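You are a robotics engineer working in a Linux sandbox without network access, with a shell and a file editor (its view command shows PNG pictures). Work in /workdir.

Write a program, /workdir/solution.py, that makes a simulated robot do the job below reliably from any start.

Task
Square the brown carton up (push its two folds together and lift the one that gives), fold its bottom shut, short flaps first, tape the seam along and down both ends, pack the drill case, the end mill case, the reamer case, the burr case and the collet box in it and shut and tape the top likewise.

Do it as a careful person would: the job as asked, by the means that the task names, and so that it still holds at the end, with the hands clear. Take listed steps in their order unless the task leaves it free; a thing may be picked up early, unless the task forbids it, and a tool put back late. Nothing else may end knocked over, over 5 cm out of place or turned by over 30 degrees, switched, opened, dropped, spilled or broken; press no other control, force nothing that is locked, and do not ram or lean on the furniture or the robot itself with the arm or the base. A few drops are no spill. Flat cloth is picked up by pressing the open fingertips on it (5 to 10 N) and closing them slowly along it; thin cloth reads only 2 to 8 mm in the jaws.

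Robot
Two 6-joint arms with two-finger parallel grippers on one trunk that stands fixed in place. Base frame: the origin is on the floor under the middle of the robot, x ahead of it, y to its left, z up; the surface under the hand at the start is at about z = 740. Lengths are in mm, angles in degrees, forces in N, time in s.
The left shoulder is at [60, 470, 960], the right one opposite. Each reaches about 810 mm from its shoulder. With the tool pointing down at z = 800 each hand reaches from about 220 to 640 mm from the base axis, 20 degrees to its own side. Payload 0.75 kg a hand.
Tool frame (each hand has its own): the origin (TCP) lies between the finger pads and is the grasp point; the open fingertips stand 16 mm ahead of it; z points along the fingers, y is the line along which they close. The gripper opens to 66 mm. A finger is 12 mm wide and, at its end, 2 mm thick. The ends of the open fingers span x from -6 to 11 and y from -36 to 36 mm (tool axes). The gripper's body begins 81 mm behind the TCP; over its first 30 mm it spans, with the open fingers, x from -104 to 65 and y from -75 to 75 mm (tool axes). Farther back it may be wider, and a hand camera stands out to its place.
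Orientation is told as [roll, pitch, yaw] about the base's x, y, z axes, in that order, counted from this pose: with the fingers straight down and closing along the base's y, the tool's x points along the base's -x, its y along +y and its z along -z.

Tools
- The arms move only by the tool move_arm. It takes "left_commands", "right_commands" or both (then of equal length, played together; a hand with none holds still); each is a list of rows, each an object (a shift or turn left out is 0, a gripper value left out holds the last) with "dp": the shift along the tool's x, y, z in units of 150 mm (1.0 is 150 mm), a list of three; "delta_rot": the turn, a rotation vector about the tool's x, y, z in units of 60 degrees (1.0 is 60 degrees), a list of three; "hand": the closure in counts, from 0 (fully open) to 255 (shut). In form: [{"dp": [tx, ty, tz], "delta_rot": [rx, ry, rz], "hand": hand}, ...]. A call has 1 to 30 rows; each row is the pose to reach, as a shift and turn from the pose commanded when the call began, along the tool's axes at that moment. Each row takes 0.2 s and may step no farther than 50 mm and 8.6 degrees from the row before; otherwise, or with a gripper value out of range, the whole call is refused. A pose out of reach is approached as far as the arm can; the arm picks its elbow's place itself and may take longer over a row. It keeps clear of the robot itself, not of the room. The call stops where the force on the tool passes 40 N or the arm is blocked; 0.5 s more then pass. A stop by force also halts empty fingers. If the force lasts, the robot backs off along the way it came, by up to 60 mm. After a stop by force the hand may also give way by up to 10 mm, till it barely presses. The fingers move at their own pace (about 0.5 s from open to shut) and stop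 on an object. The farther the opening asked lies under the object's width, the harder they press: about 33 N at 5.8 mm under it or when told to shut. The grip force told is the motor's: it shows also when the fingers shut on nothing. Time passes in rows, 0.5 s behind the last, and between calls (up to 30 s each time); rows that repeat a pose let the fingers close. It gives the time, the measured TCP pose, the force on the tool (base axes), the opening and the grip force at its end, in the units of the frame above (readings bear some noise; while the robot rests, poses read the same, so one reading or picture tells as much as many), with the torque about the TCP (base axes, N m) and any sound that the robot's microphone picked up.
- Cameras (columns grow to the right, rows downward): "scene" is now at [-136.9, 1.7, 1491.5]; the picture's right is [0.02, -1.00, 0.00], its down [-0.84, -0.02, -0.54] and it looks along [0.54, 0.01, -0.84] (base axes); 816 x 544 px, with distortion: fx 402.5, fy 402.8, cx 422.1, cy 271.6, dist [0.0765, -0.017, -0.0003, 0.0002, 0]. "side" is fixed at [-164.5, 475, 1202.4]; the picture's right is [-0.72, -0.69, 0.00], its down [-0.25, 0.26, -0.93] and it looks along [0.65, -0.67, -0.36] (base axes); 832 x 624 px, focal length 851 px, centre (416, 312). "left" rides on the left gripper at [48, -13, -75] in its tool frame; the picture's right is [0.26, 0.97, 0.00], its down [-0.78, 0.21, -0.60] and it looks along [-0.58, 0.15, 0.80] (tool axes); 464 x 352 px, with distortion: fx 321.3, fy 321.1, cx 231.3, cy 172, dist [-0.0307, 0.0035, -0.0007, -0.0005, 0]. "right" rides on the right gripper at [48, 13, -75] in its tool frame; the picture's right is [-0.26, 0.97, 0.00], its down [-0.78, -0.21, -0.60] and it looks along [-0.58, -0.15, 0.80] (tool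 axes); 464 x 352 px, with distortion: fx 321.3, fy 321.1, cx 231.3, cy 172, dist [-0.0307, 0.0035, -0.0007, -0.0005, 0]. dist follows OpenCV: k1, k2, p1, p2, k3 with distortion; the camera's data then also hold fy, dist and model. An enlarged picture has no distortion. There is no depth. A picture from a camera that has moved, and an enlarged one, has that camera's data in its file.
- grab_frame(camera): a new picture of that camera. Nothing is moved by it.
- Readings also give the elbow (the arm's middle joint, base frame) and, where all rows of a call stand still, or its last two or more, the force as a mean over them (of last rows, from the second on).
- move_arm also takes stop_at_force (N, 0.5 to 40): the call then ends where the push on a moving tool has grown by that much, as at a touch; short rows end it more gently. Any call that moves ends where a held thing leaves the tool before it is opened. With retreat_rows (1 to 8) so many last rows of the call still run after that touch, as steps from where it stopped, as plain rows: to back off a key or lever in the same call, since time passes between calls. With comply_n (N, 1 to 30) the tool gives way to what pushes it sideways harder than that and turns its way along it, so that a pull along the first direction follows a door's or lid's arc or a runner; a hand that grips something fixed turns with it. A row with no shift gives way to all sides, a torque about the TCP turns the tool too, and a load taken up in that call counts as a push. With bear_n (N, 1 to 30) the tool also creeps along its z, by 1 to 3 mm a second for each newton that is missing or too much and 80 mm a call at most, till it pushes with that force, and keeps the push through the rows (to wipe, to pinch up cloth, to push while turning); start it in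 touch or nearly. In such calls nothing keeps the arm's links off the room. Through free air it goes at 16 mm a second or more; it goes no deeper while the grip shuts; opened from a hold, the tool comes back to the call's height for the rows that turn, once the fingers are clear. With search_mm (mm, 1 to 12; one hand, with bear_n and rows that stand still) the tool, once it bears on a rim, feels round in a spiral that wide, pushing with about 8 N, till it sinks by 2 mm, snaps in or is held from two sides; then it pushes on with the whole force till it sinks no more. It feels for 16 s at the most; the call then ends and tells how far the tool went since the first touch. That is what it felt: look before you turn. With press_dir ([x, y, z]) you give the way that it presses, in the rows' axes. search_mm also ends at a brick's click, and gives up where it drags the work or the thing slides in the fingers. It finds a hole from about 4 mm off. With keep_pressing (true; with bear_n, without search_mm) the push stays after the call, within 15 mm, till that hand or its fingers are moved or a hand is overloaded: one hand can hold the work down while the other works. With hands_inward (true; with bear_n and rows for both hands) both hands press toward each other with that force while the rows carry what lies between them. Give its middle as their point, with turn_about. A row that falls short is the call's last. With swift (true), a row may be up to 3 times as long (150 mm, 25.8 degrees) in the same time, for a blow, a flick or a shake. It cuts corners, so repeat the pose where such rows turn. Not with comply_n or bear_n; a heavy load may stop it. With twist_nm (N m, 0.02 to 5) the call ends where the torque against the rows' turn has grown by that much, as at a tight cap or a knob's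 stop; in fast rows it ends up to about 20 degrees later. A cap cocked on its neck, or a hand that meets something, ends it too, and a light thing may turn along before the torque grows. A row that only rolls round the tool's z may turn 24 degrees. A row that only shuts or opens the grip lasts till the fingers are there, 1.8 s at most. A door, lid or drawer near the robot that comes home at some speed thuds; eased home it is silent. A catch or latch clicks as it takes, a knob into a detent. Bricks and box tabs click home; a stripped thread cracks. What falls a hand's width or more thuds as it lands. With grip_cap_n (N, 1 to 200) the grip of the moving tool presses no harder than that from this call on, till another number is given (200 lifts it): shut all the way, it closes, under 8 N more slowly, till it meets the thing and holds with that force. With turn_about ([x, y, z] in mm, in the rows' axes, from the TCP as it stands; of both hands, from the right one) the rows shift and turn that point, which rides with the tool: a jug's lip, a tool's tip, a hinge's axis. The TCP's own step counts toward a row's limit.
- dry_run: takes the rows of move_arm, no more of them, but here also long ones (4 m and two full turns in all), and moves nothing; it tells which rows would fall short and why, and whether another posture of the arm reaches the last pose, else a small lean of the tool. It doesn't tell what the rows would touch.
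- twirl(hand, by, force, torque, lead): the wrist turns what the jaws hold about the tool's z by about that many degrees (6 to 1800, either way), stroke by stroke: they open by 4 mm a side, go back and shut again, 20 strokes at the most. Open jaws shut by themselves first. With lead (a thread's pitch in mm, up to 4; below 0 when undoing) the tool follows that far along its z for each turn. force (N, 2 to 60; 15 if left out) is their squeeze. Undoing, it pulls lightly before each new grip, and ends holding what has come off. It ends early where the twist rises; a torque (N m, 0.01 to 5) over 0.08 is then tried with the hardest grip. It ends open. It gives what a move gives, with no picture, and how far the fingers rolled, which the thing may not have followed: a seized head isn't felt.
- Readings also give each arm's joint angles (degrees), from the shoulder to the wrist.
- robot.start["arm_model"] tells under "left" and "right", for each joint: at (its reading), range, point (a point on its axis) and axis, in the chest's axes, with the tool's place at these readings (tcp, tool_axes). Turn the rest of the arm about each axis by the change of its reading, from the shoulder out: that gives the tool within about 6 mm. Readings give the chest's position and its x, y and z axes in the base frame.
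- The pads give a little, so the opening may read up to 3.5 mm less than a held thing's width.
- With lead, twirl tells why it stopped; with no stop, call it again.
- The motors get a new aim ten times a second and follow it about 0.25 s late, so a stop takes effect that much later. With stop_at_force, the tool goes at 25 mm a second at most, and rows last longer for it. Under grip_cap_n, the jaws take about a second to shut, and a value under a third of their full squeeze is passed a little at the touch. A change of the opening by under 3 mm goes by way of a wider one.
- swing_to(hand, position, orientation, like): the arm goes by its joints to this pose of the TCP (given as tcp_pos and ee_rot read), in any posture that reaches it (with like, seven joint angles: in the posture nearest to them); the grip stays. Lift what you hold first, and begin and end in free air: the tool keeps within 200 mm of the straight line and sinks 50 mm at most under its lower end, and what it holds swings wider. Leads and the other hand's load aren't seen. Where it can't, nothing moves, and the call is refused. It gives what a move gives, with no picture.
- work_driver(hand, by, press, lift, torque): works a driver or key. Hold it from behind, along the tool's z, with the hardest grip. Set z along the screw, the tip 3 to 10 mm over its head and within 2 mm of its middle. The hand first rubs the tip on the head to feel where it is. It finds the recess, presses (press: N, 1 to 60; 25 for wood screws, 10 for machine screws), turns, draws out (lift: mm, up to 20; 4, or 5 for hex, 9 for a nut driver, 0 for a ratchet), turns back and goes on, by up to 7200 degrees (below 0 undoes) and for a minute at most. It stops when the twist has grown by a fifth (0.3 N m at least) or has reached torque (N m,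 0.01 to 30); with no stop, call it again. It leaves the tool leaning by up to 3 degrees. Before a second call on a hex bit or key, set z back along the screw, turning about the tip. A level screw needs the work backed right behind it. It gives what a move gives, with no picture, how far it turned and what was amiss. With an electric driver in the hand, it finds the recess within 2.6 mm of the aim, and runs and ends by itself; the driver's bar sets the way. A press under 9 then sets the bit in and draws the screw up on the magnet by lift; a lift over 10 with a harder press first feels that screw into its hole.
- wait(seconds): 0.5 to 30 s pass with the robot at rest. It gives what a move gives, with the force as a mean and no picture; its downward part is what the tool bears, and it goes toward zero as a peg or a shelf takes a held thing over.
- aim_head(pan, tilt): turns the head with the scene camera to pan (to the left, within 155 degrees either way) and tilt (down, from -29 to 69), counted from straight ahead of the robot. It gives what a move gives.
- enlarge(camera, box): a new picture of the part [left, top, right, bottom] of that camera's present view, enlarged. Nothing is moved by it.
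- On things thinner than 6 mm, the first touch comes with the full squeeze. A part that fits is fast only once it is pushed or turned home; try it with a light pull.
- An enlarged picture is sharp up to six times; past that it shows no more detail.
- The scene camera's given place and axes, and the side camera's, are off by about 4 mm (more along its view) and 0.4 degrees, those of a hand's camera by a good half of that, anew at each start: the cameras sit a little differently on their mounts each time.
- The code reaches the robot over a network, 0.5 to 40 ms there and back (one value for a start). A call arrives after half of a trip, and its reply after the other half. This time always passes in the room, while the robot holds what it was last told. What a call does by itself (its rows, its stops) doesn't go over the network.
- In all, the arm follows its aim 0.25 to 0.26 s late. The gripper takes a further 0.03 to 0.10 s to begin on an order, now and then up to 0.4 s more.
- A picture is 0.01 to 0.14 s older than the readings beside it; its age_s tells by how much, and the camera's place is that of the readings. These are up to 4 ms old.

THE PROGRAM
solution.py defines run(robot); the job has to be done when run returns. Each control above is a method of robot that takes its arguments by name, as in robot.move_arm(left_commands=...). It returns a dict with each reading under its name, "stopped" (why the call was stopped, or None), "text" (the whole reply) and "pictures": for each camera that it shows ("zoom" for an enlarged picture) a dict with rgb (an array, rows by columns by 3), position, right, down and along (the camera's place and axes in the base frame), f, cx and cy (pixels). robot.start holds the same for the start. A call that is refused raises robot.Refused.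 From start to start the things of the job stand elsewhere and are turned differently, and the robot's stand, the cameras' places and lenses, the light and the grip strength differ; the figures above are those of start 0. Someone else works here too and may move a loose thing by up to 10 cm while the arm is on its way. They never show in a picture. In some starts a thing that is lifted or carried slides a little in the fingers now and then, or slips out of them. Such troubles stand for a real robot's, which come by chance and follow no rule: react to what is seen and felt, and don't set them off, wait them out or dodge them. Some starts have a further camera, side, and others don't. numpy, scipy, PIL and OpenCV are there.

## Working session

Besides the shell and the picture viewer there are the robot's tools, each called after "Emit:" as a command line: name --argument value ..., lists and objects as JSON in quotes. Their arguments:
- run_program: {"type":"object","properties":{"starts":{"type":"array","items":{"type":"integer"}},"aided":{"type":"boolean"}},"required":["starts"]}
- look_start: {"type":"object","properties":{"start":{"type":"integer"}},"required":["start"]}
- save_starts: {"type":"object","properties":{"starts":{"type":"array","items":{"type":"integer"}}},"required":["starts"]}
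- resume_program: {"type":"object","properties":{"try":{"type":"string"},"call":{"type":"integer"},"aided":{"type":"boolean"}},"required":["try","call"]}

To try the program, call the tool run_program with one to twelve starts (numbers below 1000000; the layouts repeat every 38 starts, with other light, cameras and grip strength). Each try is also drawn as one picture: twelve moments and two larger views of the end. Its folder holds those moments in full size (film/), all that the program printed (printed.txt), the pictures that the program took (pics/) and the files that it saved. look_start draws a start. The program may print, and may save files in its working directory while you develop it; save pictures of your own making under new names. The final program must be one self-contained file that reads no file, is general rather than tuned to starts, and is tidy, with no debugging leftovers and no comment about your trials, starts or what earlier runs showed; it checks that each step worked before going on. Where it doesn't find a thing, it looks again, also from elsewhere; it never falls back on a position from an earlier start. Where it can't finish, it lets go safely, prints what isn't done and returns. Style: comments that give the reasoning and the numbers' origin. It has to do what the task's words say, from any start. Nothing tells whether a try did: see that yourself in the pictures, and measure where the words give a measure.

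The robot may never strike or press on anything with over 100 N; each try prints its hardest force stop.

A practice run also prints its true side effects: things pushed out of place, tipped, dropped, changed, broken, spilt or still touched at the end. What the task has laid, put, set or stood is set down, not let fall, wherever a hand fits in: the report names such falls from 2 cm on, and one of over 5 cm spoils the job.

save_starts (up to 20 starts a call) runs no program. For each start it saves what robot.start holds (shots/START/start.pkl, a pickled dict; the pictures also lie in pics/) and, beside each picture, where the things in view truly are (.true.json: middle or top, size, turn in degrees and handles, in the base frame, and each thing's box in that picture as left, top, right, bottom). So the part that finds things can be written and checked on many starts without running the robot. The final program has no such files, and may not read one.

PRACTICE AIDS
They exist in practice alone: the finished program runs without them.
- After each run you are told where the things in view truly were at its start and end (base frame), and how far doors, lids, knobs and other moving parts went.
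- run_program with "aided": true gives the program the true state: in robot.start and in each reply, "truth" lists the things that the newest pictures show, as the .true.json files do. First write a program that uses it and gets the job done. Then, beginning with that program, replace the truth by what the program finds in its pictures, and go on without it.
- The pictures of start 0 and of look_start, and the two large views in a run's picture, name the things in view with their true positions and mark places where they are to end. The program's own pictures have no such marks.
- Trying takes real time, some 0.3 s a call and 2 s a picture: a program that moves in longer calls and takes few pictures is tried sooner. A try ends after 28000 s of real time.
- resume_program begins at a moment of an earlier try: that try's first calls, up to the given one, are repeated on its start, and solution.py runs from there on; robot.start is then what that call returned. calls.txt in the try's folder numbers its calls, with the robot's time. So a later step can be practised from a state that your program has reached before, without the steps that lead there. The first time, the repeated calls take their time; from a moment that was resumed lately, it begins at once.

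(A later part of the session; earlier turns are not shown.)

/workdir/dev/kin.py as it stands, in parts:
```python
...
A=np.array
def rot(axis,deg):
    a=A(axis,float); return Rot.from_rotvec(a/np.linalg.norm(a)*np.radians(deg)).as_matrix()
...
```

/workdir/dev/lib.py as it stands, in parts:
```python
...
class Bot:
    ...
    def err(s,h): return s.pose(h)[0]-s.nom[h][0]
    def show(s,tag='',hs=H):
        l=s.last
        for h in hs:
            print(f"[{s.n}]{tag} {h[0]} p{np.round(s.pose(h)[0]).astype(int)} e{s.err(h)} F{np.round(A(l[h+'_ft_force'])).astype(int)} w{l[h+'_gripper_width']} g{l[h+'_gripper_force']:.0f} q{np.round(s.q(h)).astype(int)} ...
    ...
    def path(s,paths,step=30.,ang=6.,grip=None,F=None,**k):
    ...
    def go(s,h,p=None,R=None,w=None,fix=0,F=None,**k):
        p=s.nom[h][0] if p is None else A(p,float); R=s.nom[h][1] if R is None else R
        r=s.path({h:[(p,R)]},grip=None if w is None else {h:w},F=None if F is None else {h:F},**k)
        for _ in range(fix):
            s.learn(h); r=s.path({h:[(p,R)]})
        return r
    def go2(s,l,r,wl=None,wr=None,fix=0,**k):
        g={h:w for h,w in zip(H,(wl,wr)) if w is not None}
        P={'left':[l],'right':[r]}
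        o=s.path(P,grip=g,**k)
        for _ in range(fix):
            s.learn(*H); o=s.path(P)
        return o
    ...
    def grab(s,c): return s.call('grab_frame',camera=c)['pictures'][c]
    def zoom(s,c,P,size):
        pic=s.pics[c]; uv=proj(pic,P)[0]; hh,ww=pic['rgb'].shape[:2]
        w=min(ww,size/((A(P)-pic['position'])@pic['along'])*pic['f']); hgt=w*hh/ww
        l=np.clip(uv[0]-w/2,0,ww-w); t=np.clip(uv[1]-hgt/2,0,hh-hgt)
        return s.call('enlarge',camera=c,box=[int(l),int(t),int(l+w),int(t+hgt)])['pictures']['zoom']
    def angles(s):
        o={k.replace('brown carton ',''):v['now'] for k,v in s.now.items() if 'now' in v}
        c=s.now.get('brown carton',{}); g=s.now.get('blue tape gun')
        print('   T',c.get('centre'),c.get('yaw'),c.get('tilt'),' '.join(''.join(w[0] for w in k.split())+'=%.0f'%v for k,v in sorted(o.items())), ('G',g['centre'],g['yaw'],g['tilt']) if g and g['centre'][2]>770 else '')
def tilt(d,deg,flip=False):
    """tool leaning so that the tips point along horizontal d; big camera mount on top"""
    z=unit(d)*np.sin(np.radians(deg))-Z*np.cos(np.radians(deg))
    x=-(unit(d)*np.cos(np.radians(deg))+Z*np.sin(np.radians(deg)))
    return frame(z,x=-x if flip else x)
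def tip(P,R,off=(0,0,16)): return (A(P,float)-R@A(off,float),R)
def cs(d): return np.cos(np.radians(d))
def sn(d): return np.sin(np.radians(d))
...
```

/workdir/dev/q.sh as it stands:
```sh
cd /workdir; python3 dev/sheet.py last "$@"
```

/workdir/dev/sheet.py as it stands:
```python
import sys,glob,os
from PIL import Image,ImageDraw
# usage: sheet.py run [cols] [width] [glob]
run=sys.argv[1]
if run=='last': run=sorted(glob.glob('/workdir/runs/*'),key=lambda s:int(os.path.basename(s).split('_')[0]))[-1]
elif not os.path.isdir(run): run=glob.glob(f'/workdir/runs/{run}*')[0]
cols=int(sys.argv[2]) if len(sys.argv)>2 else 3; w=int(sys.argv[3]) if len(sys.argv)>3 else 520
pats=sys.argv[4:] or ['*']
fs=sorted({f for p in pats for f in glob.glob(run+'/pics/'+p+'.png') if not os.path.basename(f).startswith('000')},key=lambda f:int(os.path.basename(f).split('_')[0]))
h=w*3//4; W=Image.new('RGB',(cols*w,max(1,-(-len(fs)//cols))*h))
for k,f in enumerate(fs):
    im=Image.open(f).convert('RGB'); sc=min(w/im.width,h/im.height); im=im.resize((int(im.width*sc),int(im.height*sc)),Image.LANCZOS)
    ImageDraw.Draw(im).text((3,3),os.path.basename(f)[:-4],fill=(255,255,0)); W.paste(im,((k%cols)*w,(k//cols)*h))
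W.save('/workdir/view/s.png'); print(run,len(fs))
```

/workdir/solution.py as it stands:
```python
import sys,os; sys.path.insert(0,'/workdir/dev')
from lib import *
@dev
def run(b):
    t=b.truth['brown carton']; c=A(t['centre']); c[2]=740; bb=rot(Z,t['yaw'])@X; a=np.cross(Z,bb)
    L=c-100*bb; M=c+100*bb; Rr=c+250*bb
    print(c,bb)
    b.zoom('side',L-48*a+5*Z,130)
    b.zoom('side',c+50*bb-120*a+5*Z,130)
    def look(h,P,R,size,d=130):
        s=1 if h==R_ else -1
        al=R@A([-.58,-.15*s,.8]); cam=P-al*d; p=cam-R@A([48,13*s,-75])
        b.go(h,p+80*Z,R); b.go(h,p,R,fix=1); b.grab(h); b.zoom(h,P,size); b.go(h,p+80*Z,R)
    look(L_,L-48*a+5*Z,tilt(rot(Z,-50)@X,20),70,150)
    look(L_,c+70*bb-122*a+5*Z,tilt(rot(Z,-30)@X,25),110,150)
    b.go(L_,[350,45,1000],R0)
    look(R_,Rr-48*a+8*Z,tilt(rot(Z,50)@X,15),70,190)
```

View /workdir/view/s.png

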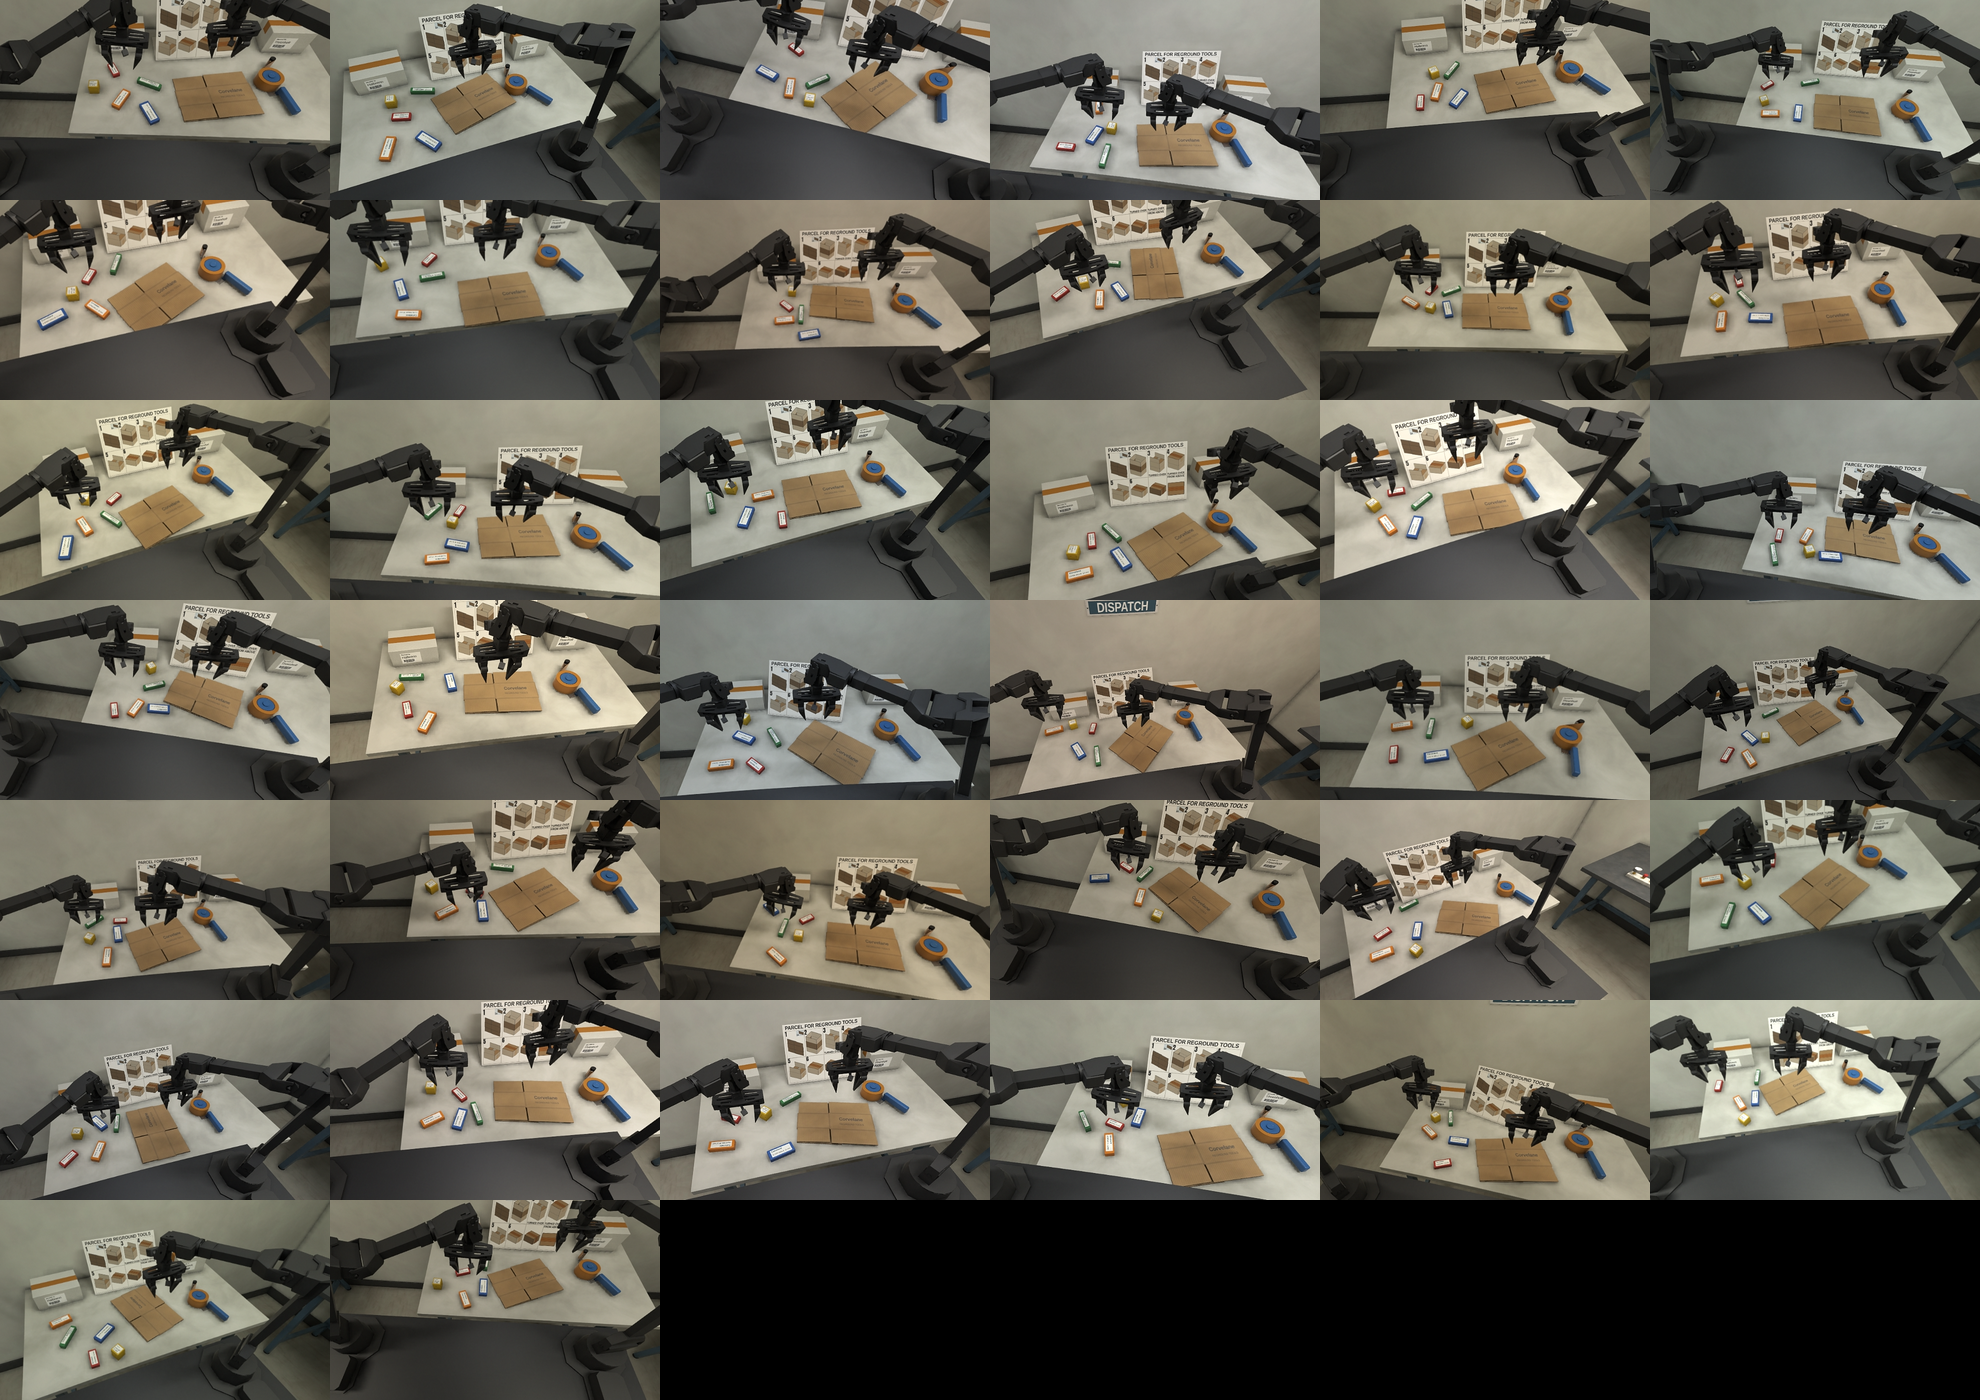

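```bash
cd /workdir; cat runs/012_start7/solution.py; cat runs/013_start7/solution.py
```

```text
import sys,os; sys.path.insert(0,'/workdir/dev')
from lib import *
@dev
def run(b):
    c=A([360,-145,740.]); bb=rot(Z,-88)@X
    L=c-102*bb; M=c+100*bb; Rr=c+252*bb
    RL=tilt(bb,25); o=(6,0,16); o2=(0,-16,16)
    sc=lambda t:tilt(-bb,t)@rot(Z,90)
    RR=sc(35); print(RR@A([0,-1,0]))
    V=lambda:(b.zoom('scene',c+80*bb+50*Z,600),b.angles())
    b.go2(tip(L-14*bb+80*Z,RL,o),tip(Rr+12*bb+80*Z,RR,o2),wl=50,wr=30); b.show()
    b.go2(tip(L-14*bb+20*Z,RL,o),tip(Rr+12*bb+20*Z,RR,o2),fix=1); b.show()
    b.go2(tip(L-14*bb+0*Z,RL,o),tip(Rr+12*bb+0*Z,RR,o2),step=5); b.show(); V()
    z0=b.err(R_)[2]
    b.go(R_,*tip(Rr-10*bb+(z0)*Z,RR,o2),step=5); b.show(); V()
    b.go(R_,*tip(Rr-15*bb+(z0+6)*Z,RR,o2),step=5,F=-8*bb); b.show(); V()
    L=L-8*bb; M=M-8*bb
    for ph in (10,20,35,50,70,90,110):
        P=M+152*(bb*cs(ph)+Z*sn(ph))
        d=unit(P-L)
        b.go2(tip(L-6*bb+0*Z,tilt(bb,25+ph/6),o),tip(P-10*d,sc(35+ph/8),(0,-16+min(ph,50)*16/50,16))+(-6*d,),step=8); b.show(hs=[R_]); V()
import sys,os; sys.path.insert(0,'/workdir/dev')
from lib import *
@dev
def run(b):
    c=A([360,-145,740.]); bb=rot(Z,-88)@X
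    L=c-102*bb; M=c+100*bb; Rr=c+252*bb
    RL=tilt(bb,25); o=(6,0,16); RR=tilt(-bb,12)
    V=lambda:(b.zoom('scene',c+80*bb+50*Z,600),b.angles())
    b.go2(tip(L-14*bb+80*Z,RL,o),tip(Rr+12*bb+80*Z,RR,o),wl=40,wr=40)
    b.go2(tip(L-14*bb+20*Z,RL,o),tip(Rr+12*bb+20*Z,RR,o),fix=1)
    b.go2(tip(L-14*bb+0*Z,RL,o),tip(Rr+12*bb+1*Z,RR,o),step=5); b.show()
    z0=b.err(R_)[2]+2
    b.go(R_,*tip(Rr-5*bb+(z0)*Z,RR,o),step=5); b.show(); V()
    for f,dz in ((6,0),(10,3),(14,8),(18,14),(22,20),(26,25)):
        b.go2(b.nom[L_]+(f*.8*bb-f*.3*Z,),tip(Rr-5*bb+(z0+dz)*Z,RR,o)+(-f*bb,),step=5); b.show(); V()
        print('   dq',ikn(R_,*b.cmd[R_],b.q(R_))-b.q(R_),-jac(R_,b.q(R_)).T@np.r_[b.last['right_ft_force'],b.last['right_torque']])
```

```bash
cd /workdir; cat > solution.py <<'E'
import sys,os; sys.path.insert(0,'/workdir/dev')
from lib import *
@dev
def run(b):
    t=b.truth['brown carton']; c=A(t['centre']); c[2]=740; bb=rot(Z,t['yaw'])@X; a=np.cross(Z,bb)
    L=c-100*bb; M=c+100*bb; Rr=c+251*bb
    RL=rot(bb,20)@tilt(bb,25); print(RL[:,2],a); o=(6,0,16); o2=(0,-16,16)
    if RL[:,2]@a<0: RL=rot(bb,-20)@tilt(bb,25)
    sc=lambda t:tilt(-bb,t)@rot(Z,90)
    RR=sc(35)
    P=c+25*bb-119*a
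    V=lambda:(b.zoom('scene',c+80*bb+50*Z,600),b.angles())
    Q=Rr-35*a
    b.go2(tip(P-10*a+80*Z,RL,o),tip(Q+12*bb+80*Z,RR,o2),wl=0,wr=30); b.show()
    b.go2(tip(P-10*a+20*Z,RL,o),tip(Q+12*bb+20*Z,RR,o2),fix=1); b.show()
    b.go2(tip(P-10*a+7*Z,RL,o),tip(Q+12*bb+0*Z,RR,o2),step=5); b.show(); b.grab(L_)
    b.go(L_,*tip(P+2*a+7*Z,RL,o),step=3); b.show(); b.grab(L_)
    b.go(L_,*tip(P+2*a+3*Z,RL,o),step=3,F=-6*Z); b.show(); b.grab(L_); V()
    z0=b.err(R_)[2]
    b.go(R_,*tip(Q-12*bb+(z0)*Z,RR,o2),step=5); b.show(); V()
    for ph in (6,12,20,30):
        P=M-35*a+150*(bb*cs(ph)+Z*sn(ph))
        b.go(R_,*tip(P-12*bb-5*Z,RR,o2),step=5); b.show(hs=[R_]); V()
    b.go(R_,b.nom[R_][0]+40*bb,step=10); V()
E
```

```text
(no output)
```

Emit:
run_program --starts '[34]' --aided true

```text
start 34: the program ran to its end; ended at 19 s after 22 calls; force stops 0; side effects: none; picture: runs/016_start34/film.png
truly, at the start (base frame, mm): brown carton middle [416.0, -64.0, 742.0], turned -77.0 degrees; drill case middle [472.0, 144.0, 751.0], turned -87.0 degrees; brown carton inside top [375.0, -74.0, 818.0], turned -77.0 degrees; end mill case middle [502.0, 323.0, 752.0], turned -127.0 degrees; reamer case middle [638.0, 231.0, 753.0], turned 14.0 degrees; burr case middle [320.0, 191.0, 750.0], turned -66.0 degrees; collet box middle [614.0, 320.0, 764.0], turned -37.0 degrees; brown carton left bottom flap middle [330.0, -58.0, 748.0], turned to 0.0 degrees (shut 90.0, open 0.0); brown carton front bottom flap middle [332.0, -84.0, 742.0], turned to 0.0 degrees (shut 90.0, open 0.0); brown carton back bottom flap middle [366.0, -230.0, 751.0], turned to 0.0 degrees (shut 90.0, open 0.0); brown carton left wall middle [411.0, -40.0, 748.0], turned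 to 2.0 degrees (shut 90.0, open 0.0); brown carton back wall middle [450.0, -210.0, 751.0], turned to 178.0 degrees (shut 90.0, open 0.0); brown carton left top flap middle [491.0, -21.0, 748.0], turned to 0.0 degrees (shut 90.0, open 0.0); brown carton front top flap middle [500.0, -45.0, 742.0], turned to 0.0 degrees (shut 90.0, open 0.0); brown carton back top flap middle [534.0, -191.0, 751.0], turned to 0.0 degrees (shut 90.0, open 0.0)
truly, at the end (base frame, mm): brown carton middle [417.0, -40.0, 742.0], turned -79.0 degrees; drill case middle [472.0, 144.0, 751.0], turned -87.0 degrees; brown carton inside top [376.0, -48.0, 819.0], turned -79.0 degrees; end mill case middle [502.0, 323.0, 752.0], turned -127.0 degrees; reamer case middle [638.0, 231.0, 753.0], turned 14.0 degrees; burr case middle [320.0, 191.0, 750.0], turned -66.0 degrees; collet box middle [614.0, 320.0, 764.0], turned -37.0 degrees; brown carton front bottom flap middle [333.0, -57.0, 742.0], turned to -0.4 degrees (shut 90.0, open 0.0); brown carton left bottom flap middle [332.0, -31.0, 748.0], turned to 0.8 degrees (shut 90.0, open 0.0); brown carton back bottom flap middle [362.0, -204.0, 751.0], turned to -0.0 degrees (shut 90.0, open 0.0); brown carton right bottom flap middle [371.0, -228.0, 745.0], turned to -0.0 degrees (shut 90.0, open 0.0); brown carton right wall middle [452.0, -212.0, 745.0], turned to 2.0 degrees (shut 90.0, open 0.0); brown carton left wall middle [412.0, -15.0, 748.0], turned to 2.0 degrees (shut 90.0, open 0.0); brown carton back wall middle [447.0, -187.0, 751.0], turned to 178.0 degrees (shut 90.0, open 0.0); brown carton right top flap middle [532.0, -195.0, 744.0], turned to 0.1 degrees (shut 90.0, open 0.0); brown carton back top flap middle [531.0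, -170.0, 751.0], turned to 0.1 degrees (shut 90.0, open 0.0)
truly, parts that move: brown carton left bottom flap turns from 90 (shut) to 0 (open) degrees: 0 at the start, 0 to 1.5 on the way, 0.8 at the end; brown carton front bottom flap turns from 90 (shut) to 0 (open) degrees: 0 at the start, -1.1 to 0 on the way, -0.4 at the end; brown carton back bottom flap turns from 90 (shut) to 0 (open) degrees: 0 at the start, 0 to 0 on the way, -0 at the end; brown carton left wall turns from 90 (shut) to 0 (open) degrees: 2 at the start, 2 to 2 on the way, 2 at the end; brown carton back wall turns from 90 (shut) to 0 (open) degrees: 178 at the start, 178 to 178 on the way, 178 at the end; brown carton left top flap turns from 90 (shut) to 0 (open) degrees: 0 at the start, -0.4 to 0 on the way, -0.4 at the end; brown carton front top flap turns from 90 (shut) to 0 (open) degrees: 0 at the start, 0 to 0.6 on the way, 0.6 at the end; brown carton back top flap turns from 90 (shut) to 0 (open) degrees: 0 at the start, 0 to 0.1 on the way, 0.1 at the end
```

```bash
cd /workdir; cat view/log.txt; sh dev/q.sh 4 450
```

```text
[ 0.4 -0.3 -0.9] [ 1.   0.2 -0. ]
[1] l p[ 290 -117  842] e[0.3 0.1 5.9] F[-2  8  1] w0.2 g21 q[ 74  47  64 -24  44   6] 
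[1] r p[ 442 -323  840] e[ 2.   1.  -2.1] F[-4  0  1] w30.0 g0 q[  5  26 106  40  60 -32] 
[3] l p[ 292 -118  777] e[ 1.5 -0.7  0.6] F[0 0 1] w0.2 g22 q[ 74  54  65 -28  37  11] 
[3] r p[ 441 -324  780] e[ 0.9  0.6 -1.9] F[2 1 0] w30.0 g0 q[  5  34 106  44  55 -40] 
[4] l p[ 291 -117  763] e[ 1.   0.6 -0.2] F[-2  7  2] w0.2 g21 q[ 74  55  64 -28  37  12] 
[4] r p[ 440 -324  763] e[0.3 0.5 0.4] F[-4 -1  3] w30.0 g0 q[  5  37 106  46  53 -42] 
[6] l p[ 301 -117  764] e[-0.9 -2.   0.6] F[-2  7  1] w0.2 g21 q[ 73  56  64 -29  36  11] 
[6] r p[ 441 -324  762] e[0.9 0.5 0. ] F[-4  0  2] w30.0 g0 q[  5  37 106  46  53 -42] 
[8] l p[ 301 -117  760] e[-0.6 -2.2  0.9] F[-3  8 11] w0.2 g21 q[ 73  56  64 -28  36  11] 
[8] r p[ 441 -324  762] e[1.2 0.4 0. ] F[-4  0  3] w30.0 g0 q[  5  37 106  46  53 -42] 
   T [417.0, -64.0, 742.0] -77.0 0 bbf=0 btf=0 bw=178 fbf=-0 ftf=0 lbf=0 ltf=0 lw=2 
[11] l p[ 301 -117  760] e[-0.6 -2.3  0.8] F[-3  8 10] w0.2 g21 q[ 73  56  63 -29  36  11] 
[11] r p[ 438 -310  761] e[ 2.7 -8.8 -1.7] F[ 5 -4  1] w30.0 g0 q[  7  36 107  47  51 -40] 
   T [417.0, -64.0, 742.0] -77.0 0 bbf=0 btf=0 bw=178 fbf=-0 ftf=0 lbf=0 ltf=0 lw=2 
[13] r p[ 436 -309  766] e[  2.1 -10.3  -7.2] F[ 7 -2 -7] w30.7 g2 q[  7  35 108  47  51 -40] 
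   T [416.0, -64.0, 748.0] -77.0 3 bbf=0 btf=0 bw=178 fbf=-1 ftf=0 lbf=1 ltf=0 lw=2 
[15] r p[ 435 -309  780] e[  1.3 -12.1  -8.6] F[ 3 -3 -6] w30.7 g2 q[  7  33 108  45  53 -38] 
   T [413.0, -64.0, 770.0] -77.0 13 bbf=0 btf=0 bw=178 fbf=-1 ftf=0 lbf=2 ltf=0 lw=2 
[17] r p[ 430 -291  803] e[-2.8  0.5 -5.6] F[ 2  1 -4] w29.8 g0 q[ 10  30 108  45  54 -34] 
   T [417.0, -40.0, 742.0] -79.0 0 bbf=-0 btf=0 bw=178 fbf=-0 ftf=1 lbf=1 ltf=-0 lw=2 
[19] r p[ 429 -280  827] e[-1.1  0.3 -5.7] F[ 1  1 -4] w29.8 g0 q[ 11  27 108  44  56 -30] 
   T [417.0, -40.0, 742.0] -79.0 0 bbf=-0 btf=0 bw=178 fbf=-0 ftf=1 lbf=1 ltf=-0 lw=2 
   T [417.0, -40.0, 742.0] -79.0 0 bbf=-0 btf=0 bw=178 fbf=-0 ftf=1 lbf=1 ltf=-0 lw=2 
/workdir/runs/016_start34 10
```

View /workdir/view/s.png

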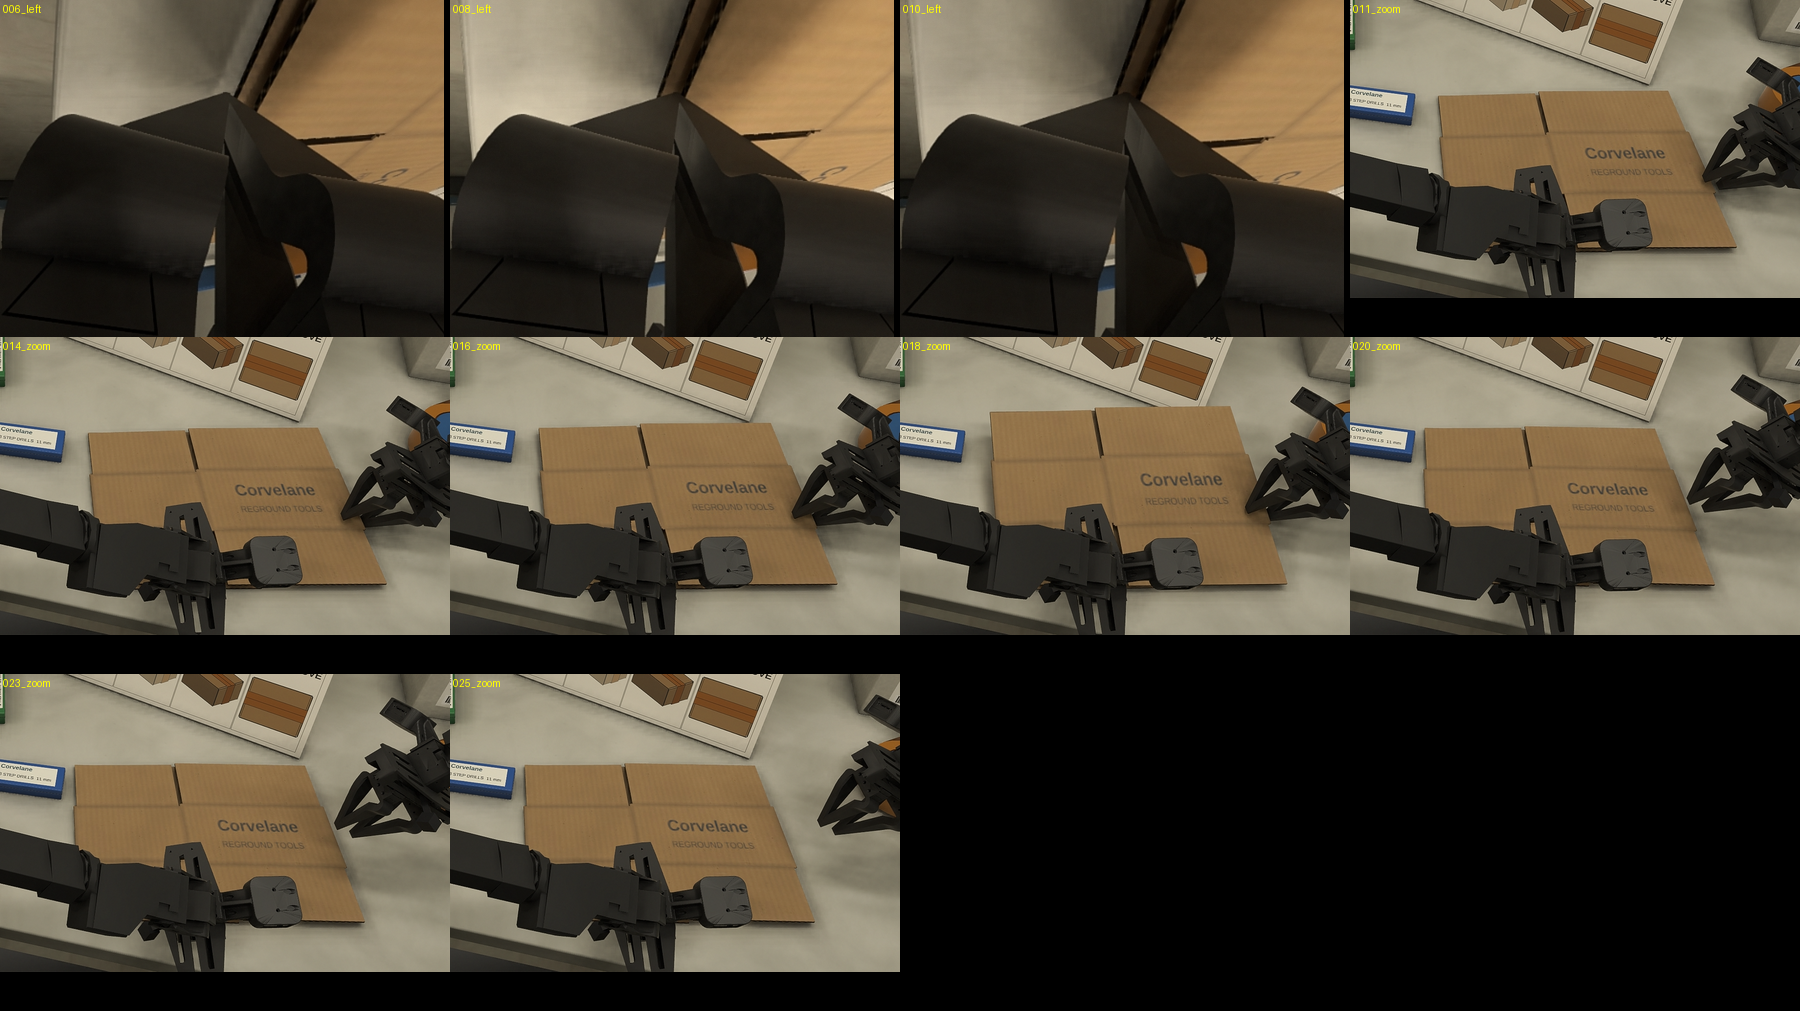

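```bash
cd /workdir; python3 - <<'E'
s=open('solution.py').read()
s=s.replace("Q=Rr-35*a","Q=Rr-100*a-3*bb").replace("M-35*a+150","M-100*a+147").replace("; b.grab(L_)","").replace("F=-6*Z","F=-10*Z").replace("(6,12,20,30)","(6,10,15,20,30,40)").replace("P-12*bb-5*Z","P-8*bb-5*Z")
open('solution.py','w').write(s)
s=open('dev/lib.py').read()
s=s.replace("+'=%.0f'%v for","+'=%g'%v for")
open('dev/lib.py','w').write(s)
E
```

```text
(no output)
```

Emit:
run_program --starts '[34]' --aided true

```text
start 34: the program ran to its end; ended at 22 s after 23 calls; force stops 1, the hardest at 40 N; side effects: none; picture: runs/017_start34/film.png
truly, at the start (base frame, mm): brown carton middle [416.0, -64.0, 742.0], turned -77.0 degrees; drill case middle [472.0, 144.0, 751.0], turned -87.0 degrees; brown carton inside top [375.0, -74.0, 818.0], turned -77.0 degrees; end mill case middle [502.0, 323.0, 752.0], turned -127.0 degrees; reamer case middle [638.0, 231.0, 753.0], turned 14.0 degrees; burr case middle [320.0, 191.0, 750.0], turned -66.0 degrees; collet box middle [614.0, 320.0, 764.0], turned -37.0 degrees; brown carton left bottom flap middle [330.0, -58.0, 748.0], turned to 0.0 degrees (shut 90.0, open 0.0); brown carton front bottom flap middle [332.0, -84.0, 742.0], turned to 0.0 degrees (shut 90.0, open 0.0); brown carton back bottom flap middle [366.0, -230.0, 751.0], turned to 0.0 degrees (shut 90.0, open 0.0); brown carton left wall middle [411.0, -40.0, 748.0], turned to 2.0 degrees (shut 90.0, open 0.0); brown carton back wall middle [450.0, -210.0, 751.0], turned to 178.0 degrees (shut 90.0, open 0.0); brown carton left top flap middle [491.0, -21.0, 748.0], turned to 0.0 degrees (shut 90.0, open 0.0); brown carton front top flap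 middle [500.0, -45.0, 742.0], turned to 0.0 degrees (shut 90.0, open 0.0); brown carton back top flap middle [534.0, -191.0, 751.0], turned to 0.0 degrees (shut 90.0, open 0.0)
truly, at the end (base frame, mm): brown carton middle [440.0, -42.0, 742.0], turned -82.0 degrees; drill case middle [472.0, 144.0, 751.0], turned -87.0 degrees; brown carton inside top [398.0, -48.0, 818.0], turned -82.0 degrees; end mill case middle [502.0, 323.0, 752.0], turned -127.0 degrees; reamer case middle [638.0, 231.0, 753.0], turned 14.0 degrees; burr case middle [320.0, 191.0, 750.0], turned -66.0 degrees; collet box middle [614.0, 320.0, 764.0], turned -37.0 degrees; brown carton front bottom flap middle [355.0, -54.0, 742.0], turned to 0.0 degrees (shut 90.0, open 0.0); brown carton left bottom flap middle [355.0, -28.0, 748.0], turned to 0.4 degrees (shut 90.0, open 0.0); brown carton back bottom flap middle [376.0, -202.0, 752.0], turned to -0.8 degrees (shut 90.0, open 0.0); brown carton right bottom flap middle [383.0, -227.0, 745.0], turned to 1.1 degrees (shut 90.0, open 0.0); brown carton left wall middle [436.0, -17.0, 748.0], turned to 2.0 degrees (shut 90.0, open 0.0); brown carton right wall middle [465.0, -215.0, 744.0], turned to 2.0 degrees (shut 90.0, open 0.0); brown carton back wall middle [461.0, -190.0, 751.0], turned to 178.0 degrees (shut 90.0, open 0.0); brown carton right top flap middle [546.0, -203.0, 745.0], turned to 0.3 degrees (shut 90.0, open 0.0); brown carton back top flap middle [547.0, -178.0, 751.0], turned to 0.0 degrees (shut 90.0, open 0.0)
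truly, parts that move: brown carton left bottom flap turns from 90 (shut) to 0 (open) degrees: 0 at the start, 0 to 8.8 on the way, 0.4 at the end; brown carton front bottom flap turns from 90 (shut) to 0 (open) degrees: 0 at the start, -8.7 to 0 on the way, 0 at the end; brown carton back bottom flap turns from 90 (shut) to 0 (open) degrees: 0 at the start, -6.5 to 0 on the way, -0.8 at the end; brown carton left wall turns from 90 (shut) to 0 (open) degrees: 2 at the start, 2 to 12.8 on the way, 2 at the end; brown carton back wall turns from 90 (shut) to 0 (open) degrees: 178 at the start, 167.2 to 178 on the way, 178 at the end; brown carton left top flap turns from 90 (shut) to 0 (open) degrees: 0 at the start, -0.2 to 0 on the way, -0.2 at the end; brown carton front top flap turns from 90 (shut) to 0 (open) degrees: 0 at the start, 0 to 0.7 on the way, 0.6 at the end; brown carton back top flap turns from 90 (shut) to 0 (open) degrees: 0 at the start, 0 to 0 on the way, 0 at the end
```

```bash
cd /workdir; tail -n 18 view/log.txt; sh dev/q.sh 4 400
```

```text
   T [417.0, -64.0, 742.0] -77.0 0 bbf=0 btf=0 bw=178 fbf=-0.1 ftf=0 lbf=0.4 ltf=0 lw=2 
[8] l p[ 301 -116  760] e[-0.3 -1.1  0.8] F[-4  8 14] w0.2 g21 q[ 73  56  64 -28  36  11] 
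[8] r p[ 373 -321  761] e[ 2.6 -8.6 -0.5] F[ 3 -8  6] w30.4 g1 q[  6  30 123  53  45 -50] 
   T [417.0, -64.0, 742.0] -77.0 0 bbf=0 btf=0 bw=178 fbf=-0.1 ftf=0 lbf=0.5 ltf=0 lw=2 
[10] r p[ 373 -321  767] e[ 1.3 -6.2 -5.6] F[ 6 -2 -9] w30.9 g1 q[  7  28 123  52  46 -48] 
   T [417.0, -64.0, 743.0] -77.0 1 bbf=-2.2 btf=0 bw=177.6 fbf=-2.5 ftf=0 lbf=2.8 ltf=0 lw=2.4 
[12] r p[ 372 -321  776] e[ 1.1 -7.6 -6.8] F[  6  -2 -11] w30.9 g3 q[  7  27 123  51  46 -46] 
   T [417.0, -65.0, 746.0] -77.0 2 bbf=-4.7 btf=0 bw=176.8 fbf=-6.2 ftf=0 lbf=6.4 ltf=0 lw=3.2 rbf=4.9 
[14] r p[ 371 -320  788] e[ 1.  -9.4 -7.6] F[  7  -4 -11] w31.4 g4 q[  7  25 124  49  48 -44] 
   T [416.0, -65.0, 748.0] -77.0 3 bbf=-6.5 btf=0 bw=174.4 fbf=-8.7 ftf=0 lbf=8.8 ltf=0 lw=5.6 rbf=6.7 
[16] r p[ 371 -317  801] e[ 1.7 -9.9 -6.3] F[ 6 -4 -7] w31.0 g3 q[  7  22 124  48  49 -41] 
   T [416.0, -65.0, 745.0] -77.0 2 bbf=-5.5 btf=0 bw=167.2 fbf=-6.4 ftf=0.7 lbf=7 ltf=0 lw=12.8 rbf=6.2 
STOP stopped in row 5 (left hand): the force on the tool passed its limit at 40 N (the readings are from after the stop); the commanded pose is now the measured one
[18] r p[ 370 -309  818] e[0. 0. 0.] F[ 0 -1  2] w30.2 g0 q[  9  20 124  47  50 -38] 
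   T [440.0, -42.0, 742.0] -82.0 0 bbf=-0.8 btf=0 bw=178 fbf=0 ftf=0.6 lbf=0.4 ltf=-0.2 lw=2 
[20] r p[ 367 -282  853] e[ 2.9 -0.3  1.6] F[ 0 -1 -3] w30.2 g0 q[ 13  15 122  46  53 -31] 
   T [440.0, -42.0, 742.0] -82.0 0 bbf=-0.8 btf=0 bw=178 fbf=0 ftf=0.6 lbf=0.4 ltf=-0.2 lw=2 
   T [440.0, -42.0, 742.0] -82.0 0 bbf=-0.8 btf=0 bw=178 fbf=0 ftf=0.6 lbf=0.4 ltf=-0.2 lw=2 
/workdir/runs/017_start34 9
```

View /workdir/view/s.png

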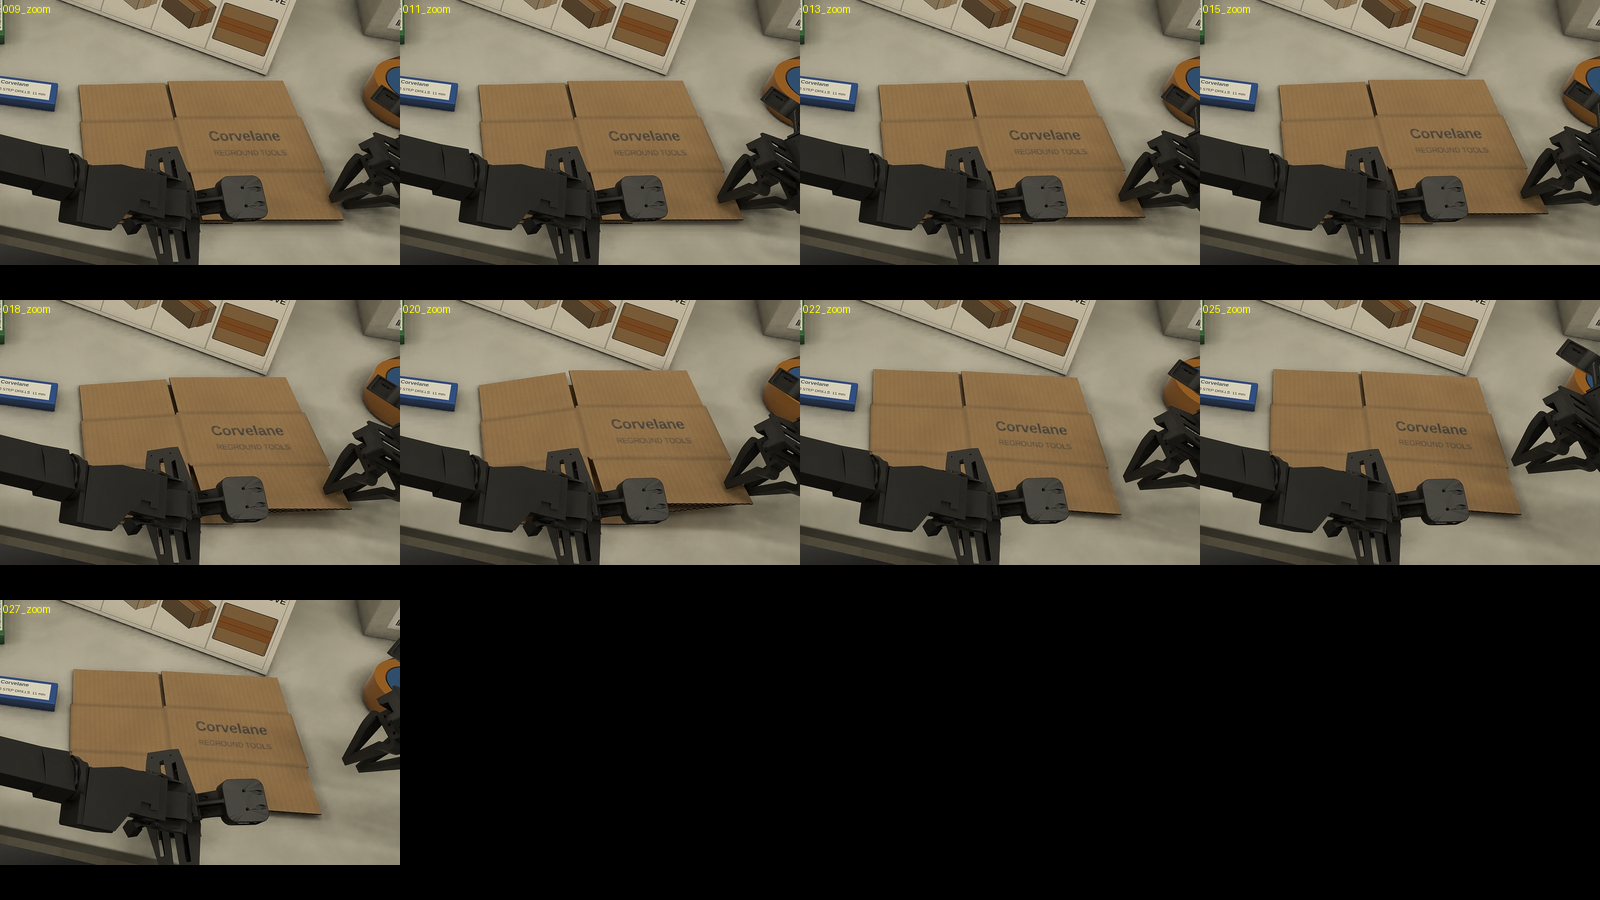

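```bash
cd /workdir; cat > solution.py <<'E'
import sys,os; sys.path.insert(0,'/workdir/dev')
from lib import *
@dev
def run(b):
    t=b.truth['brown carton']; c=A(t['centre']); c[2]=740; bb=rot(Z,t['yaw'])@X; a=np.cross(Z,bb)
    L=c-100*bb; M=c+100*bb; Rr=c+250*bb
    sc=lambda d,t,s=1:tilt(d,t)@rot(Z,90*s)
    RL=sc(bb,40,-1); RR=sc(-bb,35); o=(0,0,16)
    V=lambda:(b.zoom('scene',c+80*bb+50*Z,600),b.angles())
    b.go2(tip(L-10*bb+80*Z,RL,o),tip(Rr+12*bb+80*Z,RR,o),wl=0,wr=0)
    b.go2(tip(L-10*bb+20*Z,RL,o),tip(Rr+12*bb+20*Z,RR,o),fix=1)
    b.go2(tip(L-10*bb+1*Z,RL,o),tip(Rr+12*bb+8*Z,RR,o),step=5); b.show()
    b.go(R_,*tip(Rr-10*bb+8*Z,RR,o),step=5); b.show(); V(); b.grab(L_); b.grab(R_)
    for f,dz in ((6,0),(10,3),(14,8),(18,14),(20,20),(20,30),(20,45)):
        b.go2(b.nom[L_]+(f*.8*bb-f*.2*Z,),tip(Rr-(10+dz*dz/300)*bb+(8+dz)*Z,RR,o)+(-f*bb,),step=5); b.show(); V()
E
```

```text
(no output)
```

Emit:
run_program --starts '[34]' --aided true

```text
start 34: the program ran to its end; ended at 16 s after 22 calls; force stops 0; side effects: pk carton is still touched; pk carton right is still touched; pk carton back is still touched; pk carton left is still touched; picture: runs/018_start34/film.png
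truly, at the start (base frame, mm): brown carton middle [416.0, -64.0, 742.0], turned -77.0 degrees; drill case middle [472.0, 144.0, 751.0], turned -87.0 degrees; brown carton inside top [375.0, -74.0, 818.0], turned -77.0 degrees; end mill case middle [502.0, 323.0, 752.0], turned -127.0 degrees; reamer case middle [638.0, 231.0, 753.0], turned 14.0 degrees; burr case middle [320.0, 191.0, 750.0], turned -66.0 degrees; collet box middle [614.0, 320.0, 764.0], turned -37.0 degrees; brown carton left bottom flap middle [330.0, -58.0, 748.0], turned to 0.0 degrees (shut 90.0, open 0.0); brown carton front bottom flap middle [332.0, -84.0, 742.0], turned to 0.0 degrees (shut 90.0, open 0.0); brown carton back bottom flap middle [366.0, -230.0, 751.0], turned to 0.0 degrees (shut 90.0, open 0.0); brown carton left wall middle [411.0, -40.0, 748.0], turned to 2.0 degrees (shut 90.0, open 0.0); brown carton back wall middle [450.0, -210.0, 751.0], turned to 178.0 degrees (shut 90.0, open 0.0); brown carton left top flap middle [491.0, -21.0, 748.0], turned to 0.0 degrees (shut 90.0, open 0.0); brown carton front top flap middle [500.0, -45.0, 742.0], turned to 0.0 degrees (shut 90.0, open 0.0); brown carton back top flap middle [534.0, -191.0, 751.0], turned to 0.0 degrees (shut 90.0, open 0.0)
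truly, at the end (base frame, mm): brown carton middle [415.0, -54.0, 742.0], turned -77.0 degrees; drill case middle [472.0, 144.0, 751.0], turned -87.0 degrees; brown carton inside top [374.0, -63.0, 818.0], turned -77.0 degrees; end mill case middle [502.0, 323.0, 752.0], turned -127.0 degrees; reamer case middle [638.0, 231.0, 753.0], turned 14.0 degrees; burr case middle [320.0, 191.0, 750.0], turned -66.0 degrees; collet box middle [614.0, 320.0, 764.0], turned -37.0 degrees; brown carton left wall middle [408.0, -23.0, 774.0], turned to 22.1 degrees (shut 90.0, open 0.0); brown carton right wall middle [454.0, -220.0, 770.0], turned to 22.1 degrees (shut 90.0, open 0.0); brown carton back wall middle [446.0, -189.0, 802.0], turned to 158.0 degrees (shut 90.0, open 0.0); brown carton left top flap middle [489.0, -5.0, 774.0], turned to 0.0 degrees (shut 90.0, open 0.0); brown carton left bottom flap middle [328.0, -42.0, 774.0], turned to 0.0 degrees (shut 90.0, open 0.0); brown carton right bottom flap middle [373.0, -238.0, 770.0], turned to -0.0 degrees (shut 90.0, open 0.0); brown carton front top flap middle [499.0, -34.0, 742.0], turned to 0.0 degrees (shut 90.0, open 0.0); brown carton back top flap middle [531.0, -170.0, 802.0], turned to 0.0 degrees (shut 90.0, open 0.0); brown carton back bottom flap middle [362.0, -209.0, 802.0], turned to 0.0 degrees (shut 90.0, open 0.0)
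truly, parts that move: brown carton left bottom flap turns from 90 (shut) to 0 (open) degrees: 0 at the start, 0 to 0 on the way, 0 at the end; brown carton front bottom flap turns from 90 (shut) to 0 (open) degrees: 0 at the start, 0 to 0 on the way, 0 at the end; brown carton back bottom flap turns from 90 (shut) to 0 (open) degrees: 0 at the start, 0 to 0 on the way, 0 at the end; brown carton left wall turns from 90 (shut) to 0 (open) degrees: 2 at the start, 2 to 22.1 on the way, 22.1 at the end; brown carton back wall turns from 90 (shut) to 0 (open) degrees: 178 at the start, 158 to 178 on the way, 158 at the end; brown carton left top flap turns from 90 (shut) to 0 (open) degrees: 0 at the start, 0 to 0 on the way, 0 at the end; brown carton front top flap turns from 90 (shut) to 0 (open) degrees: 0 at the start, 0 to 0 on the way, 0 at the end; brown carton back top flap turns from 90 (shut) to 0 (open) degrees: 0 at the start, 0 to 0 on the way, 0 at the end
```

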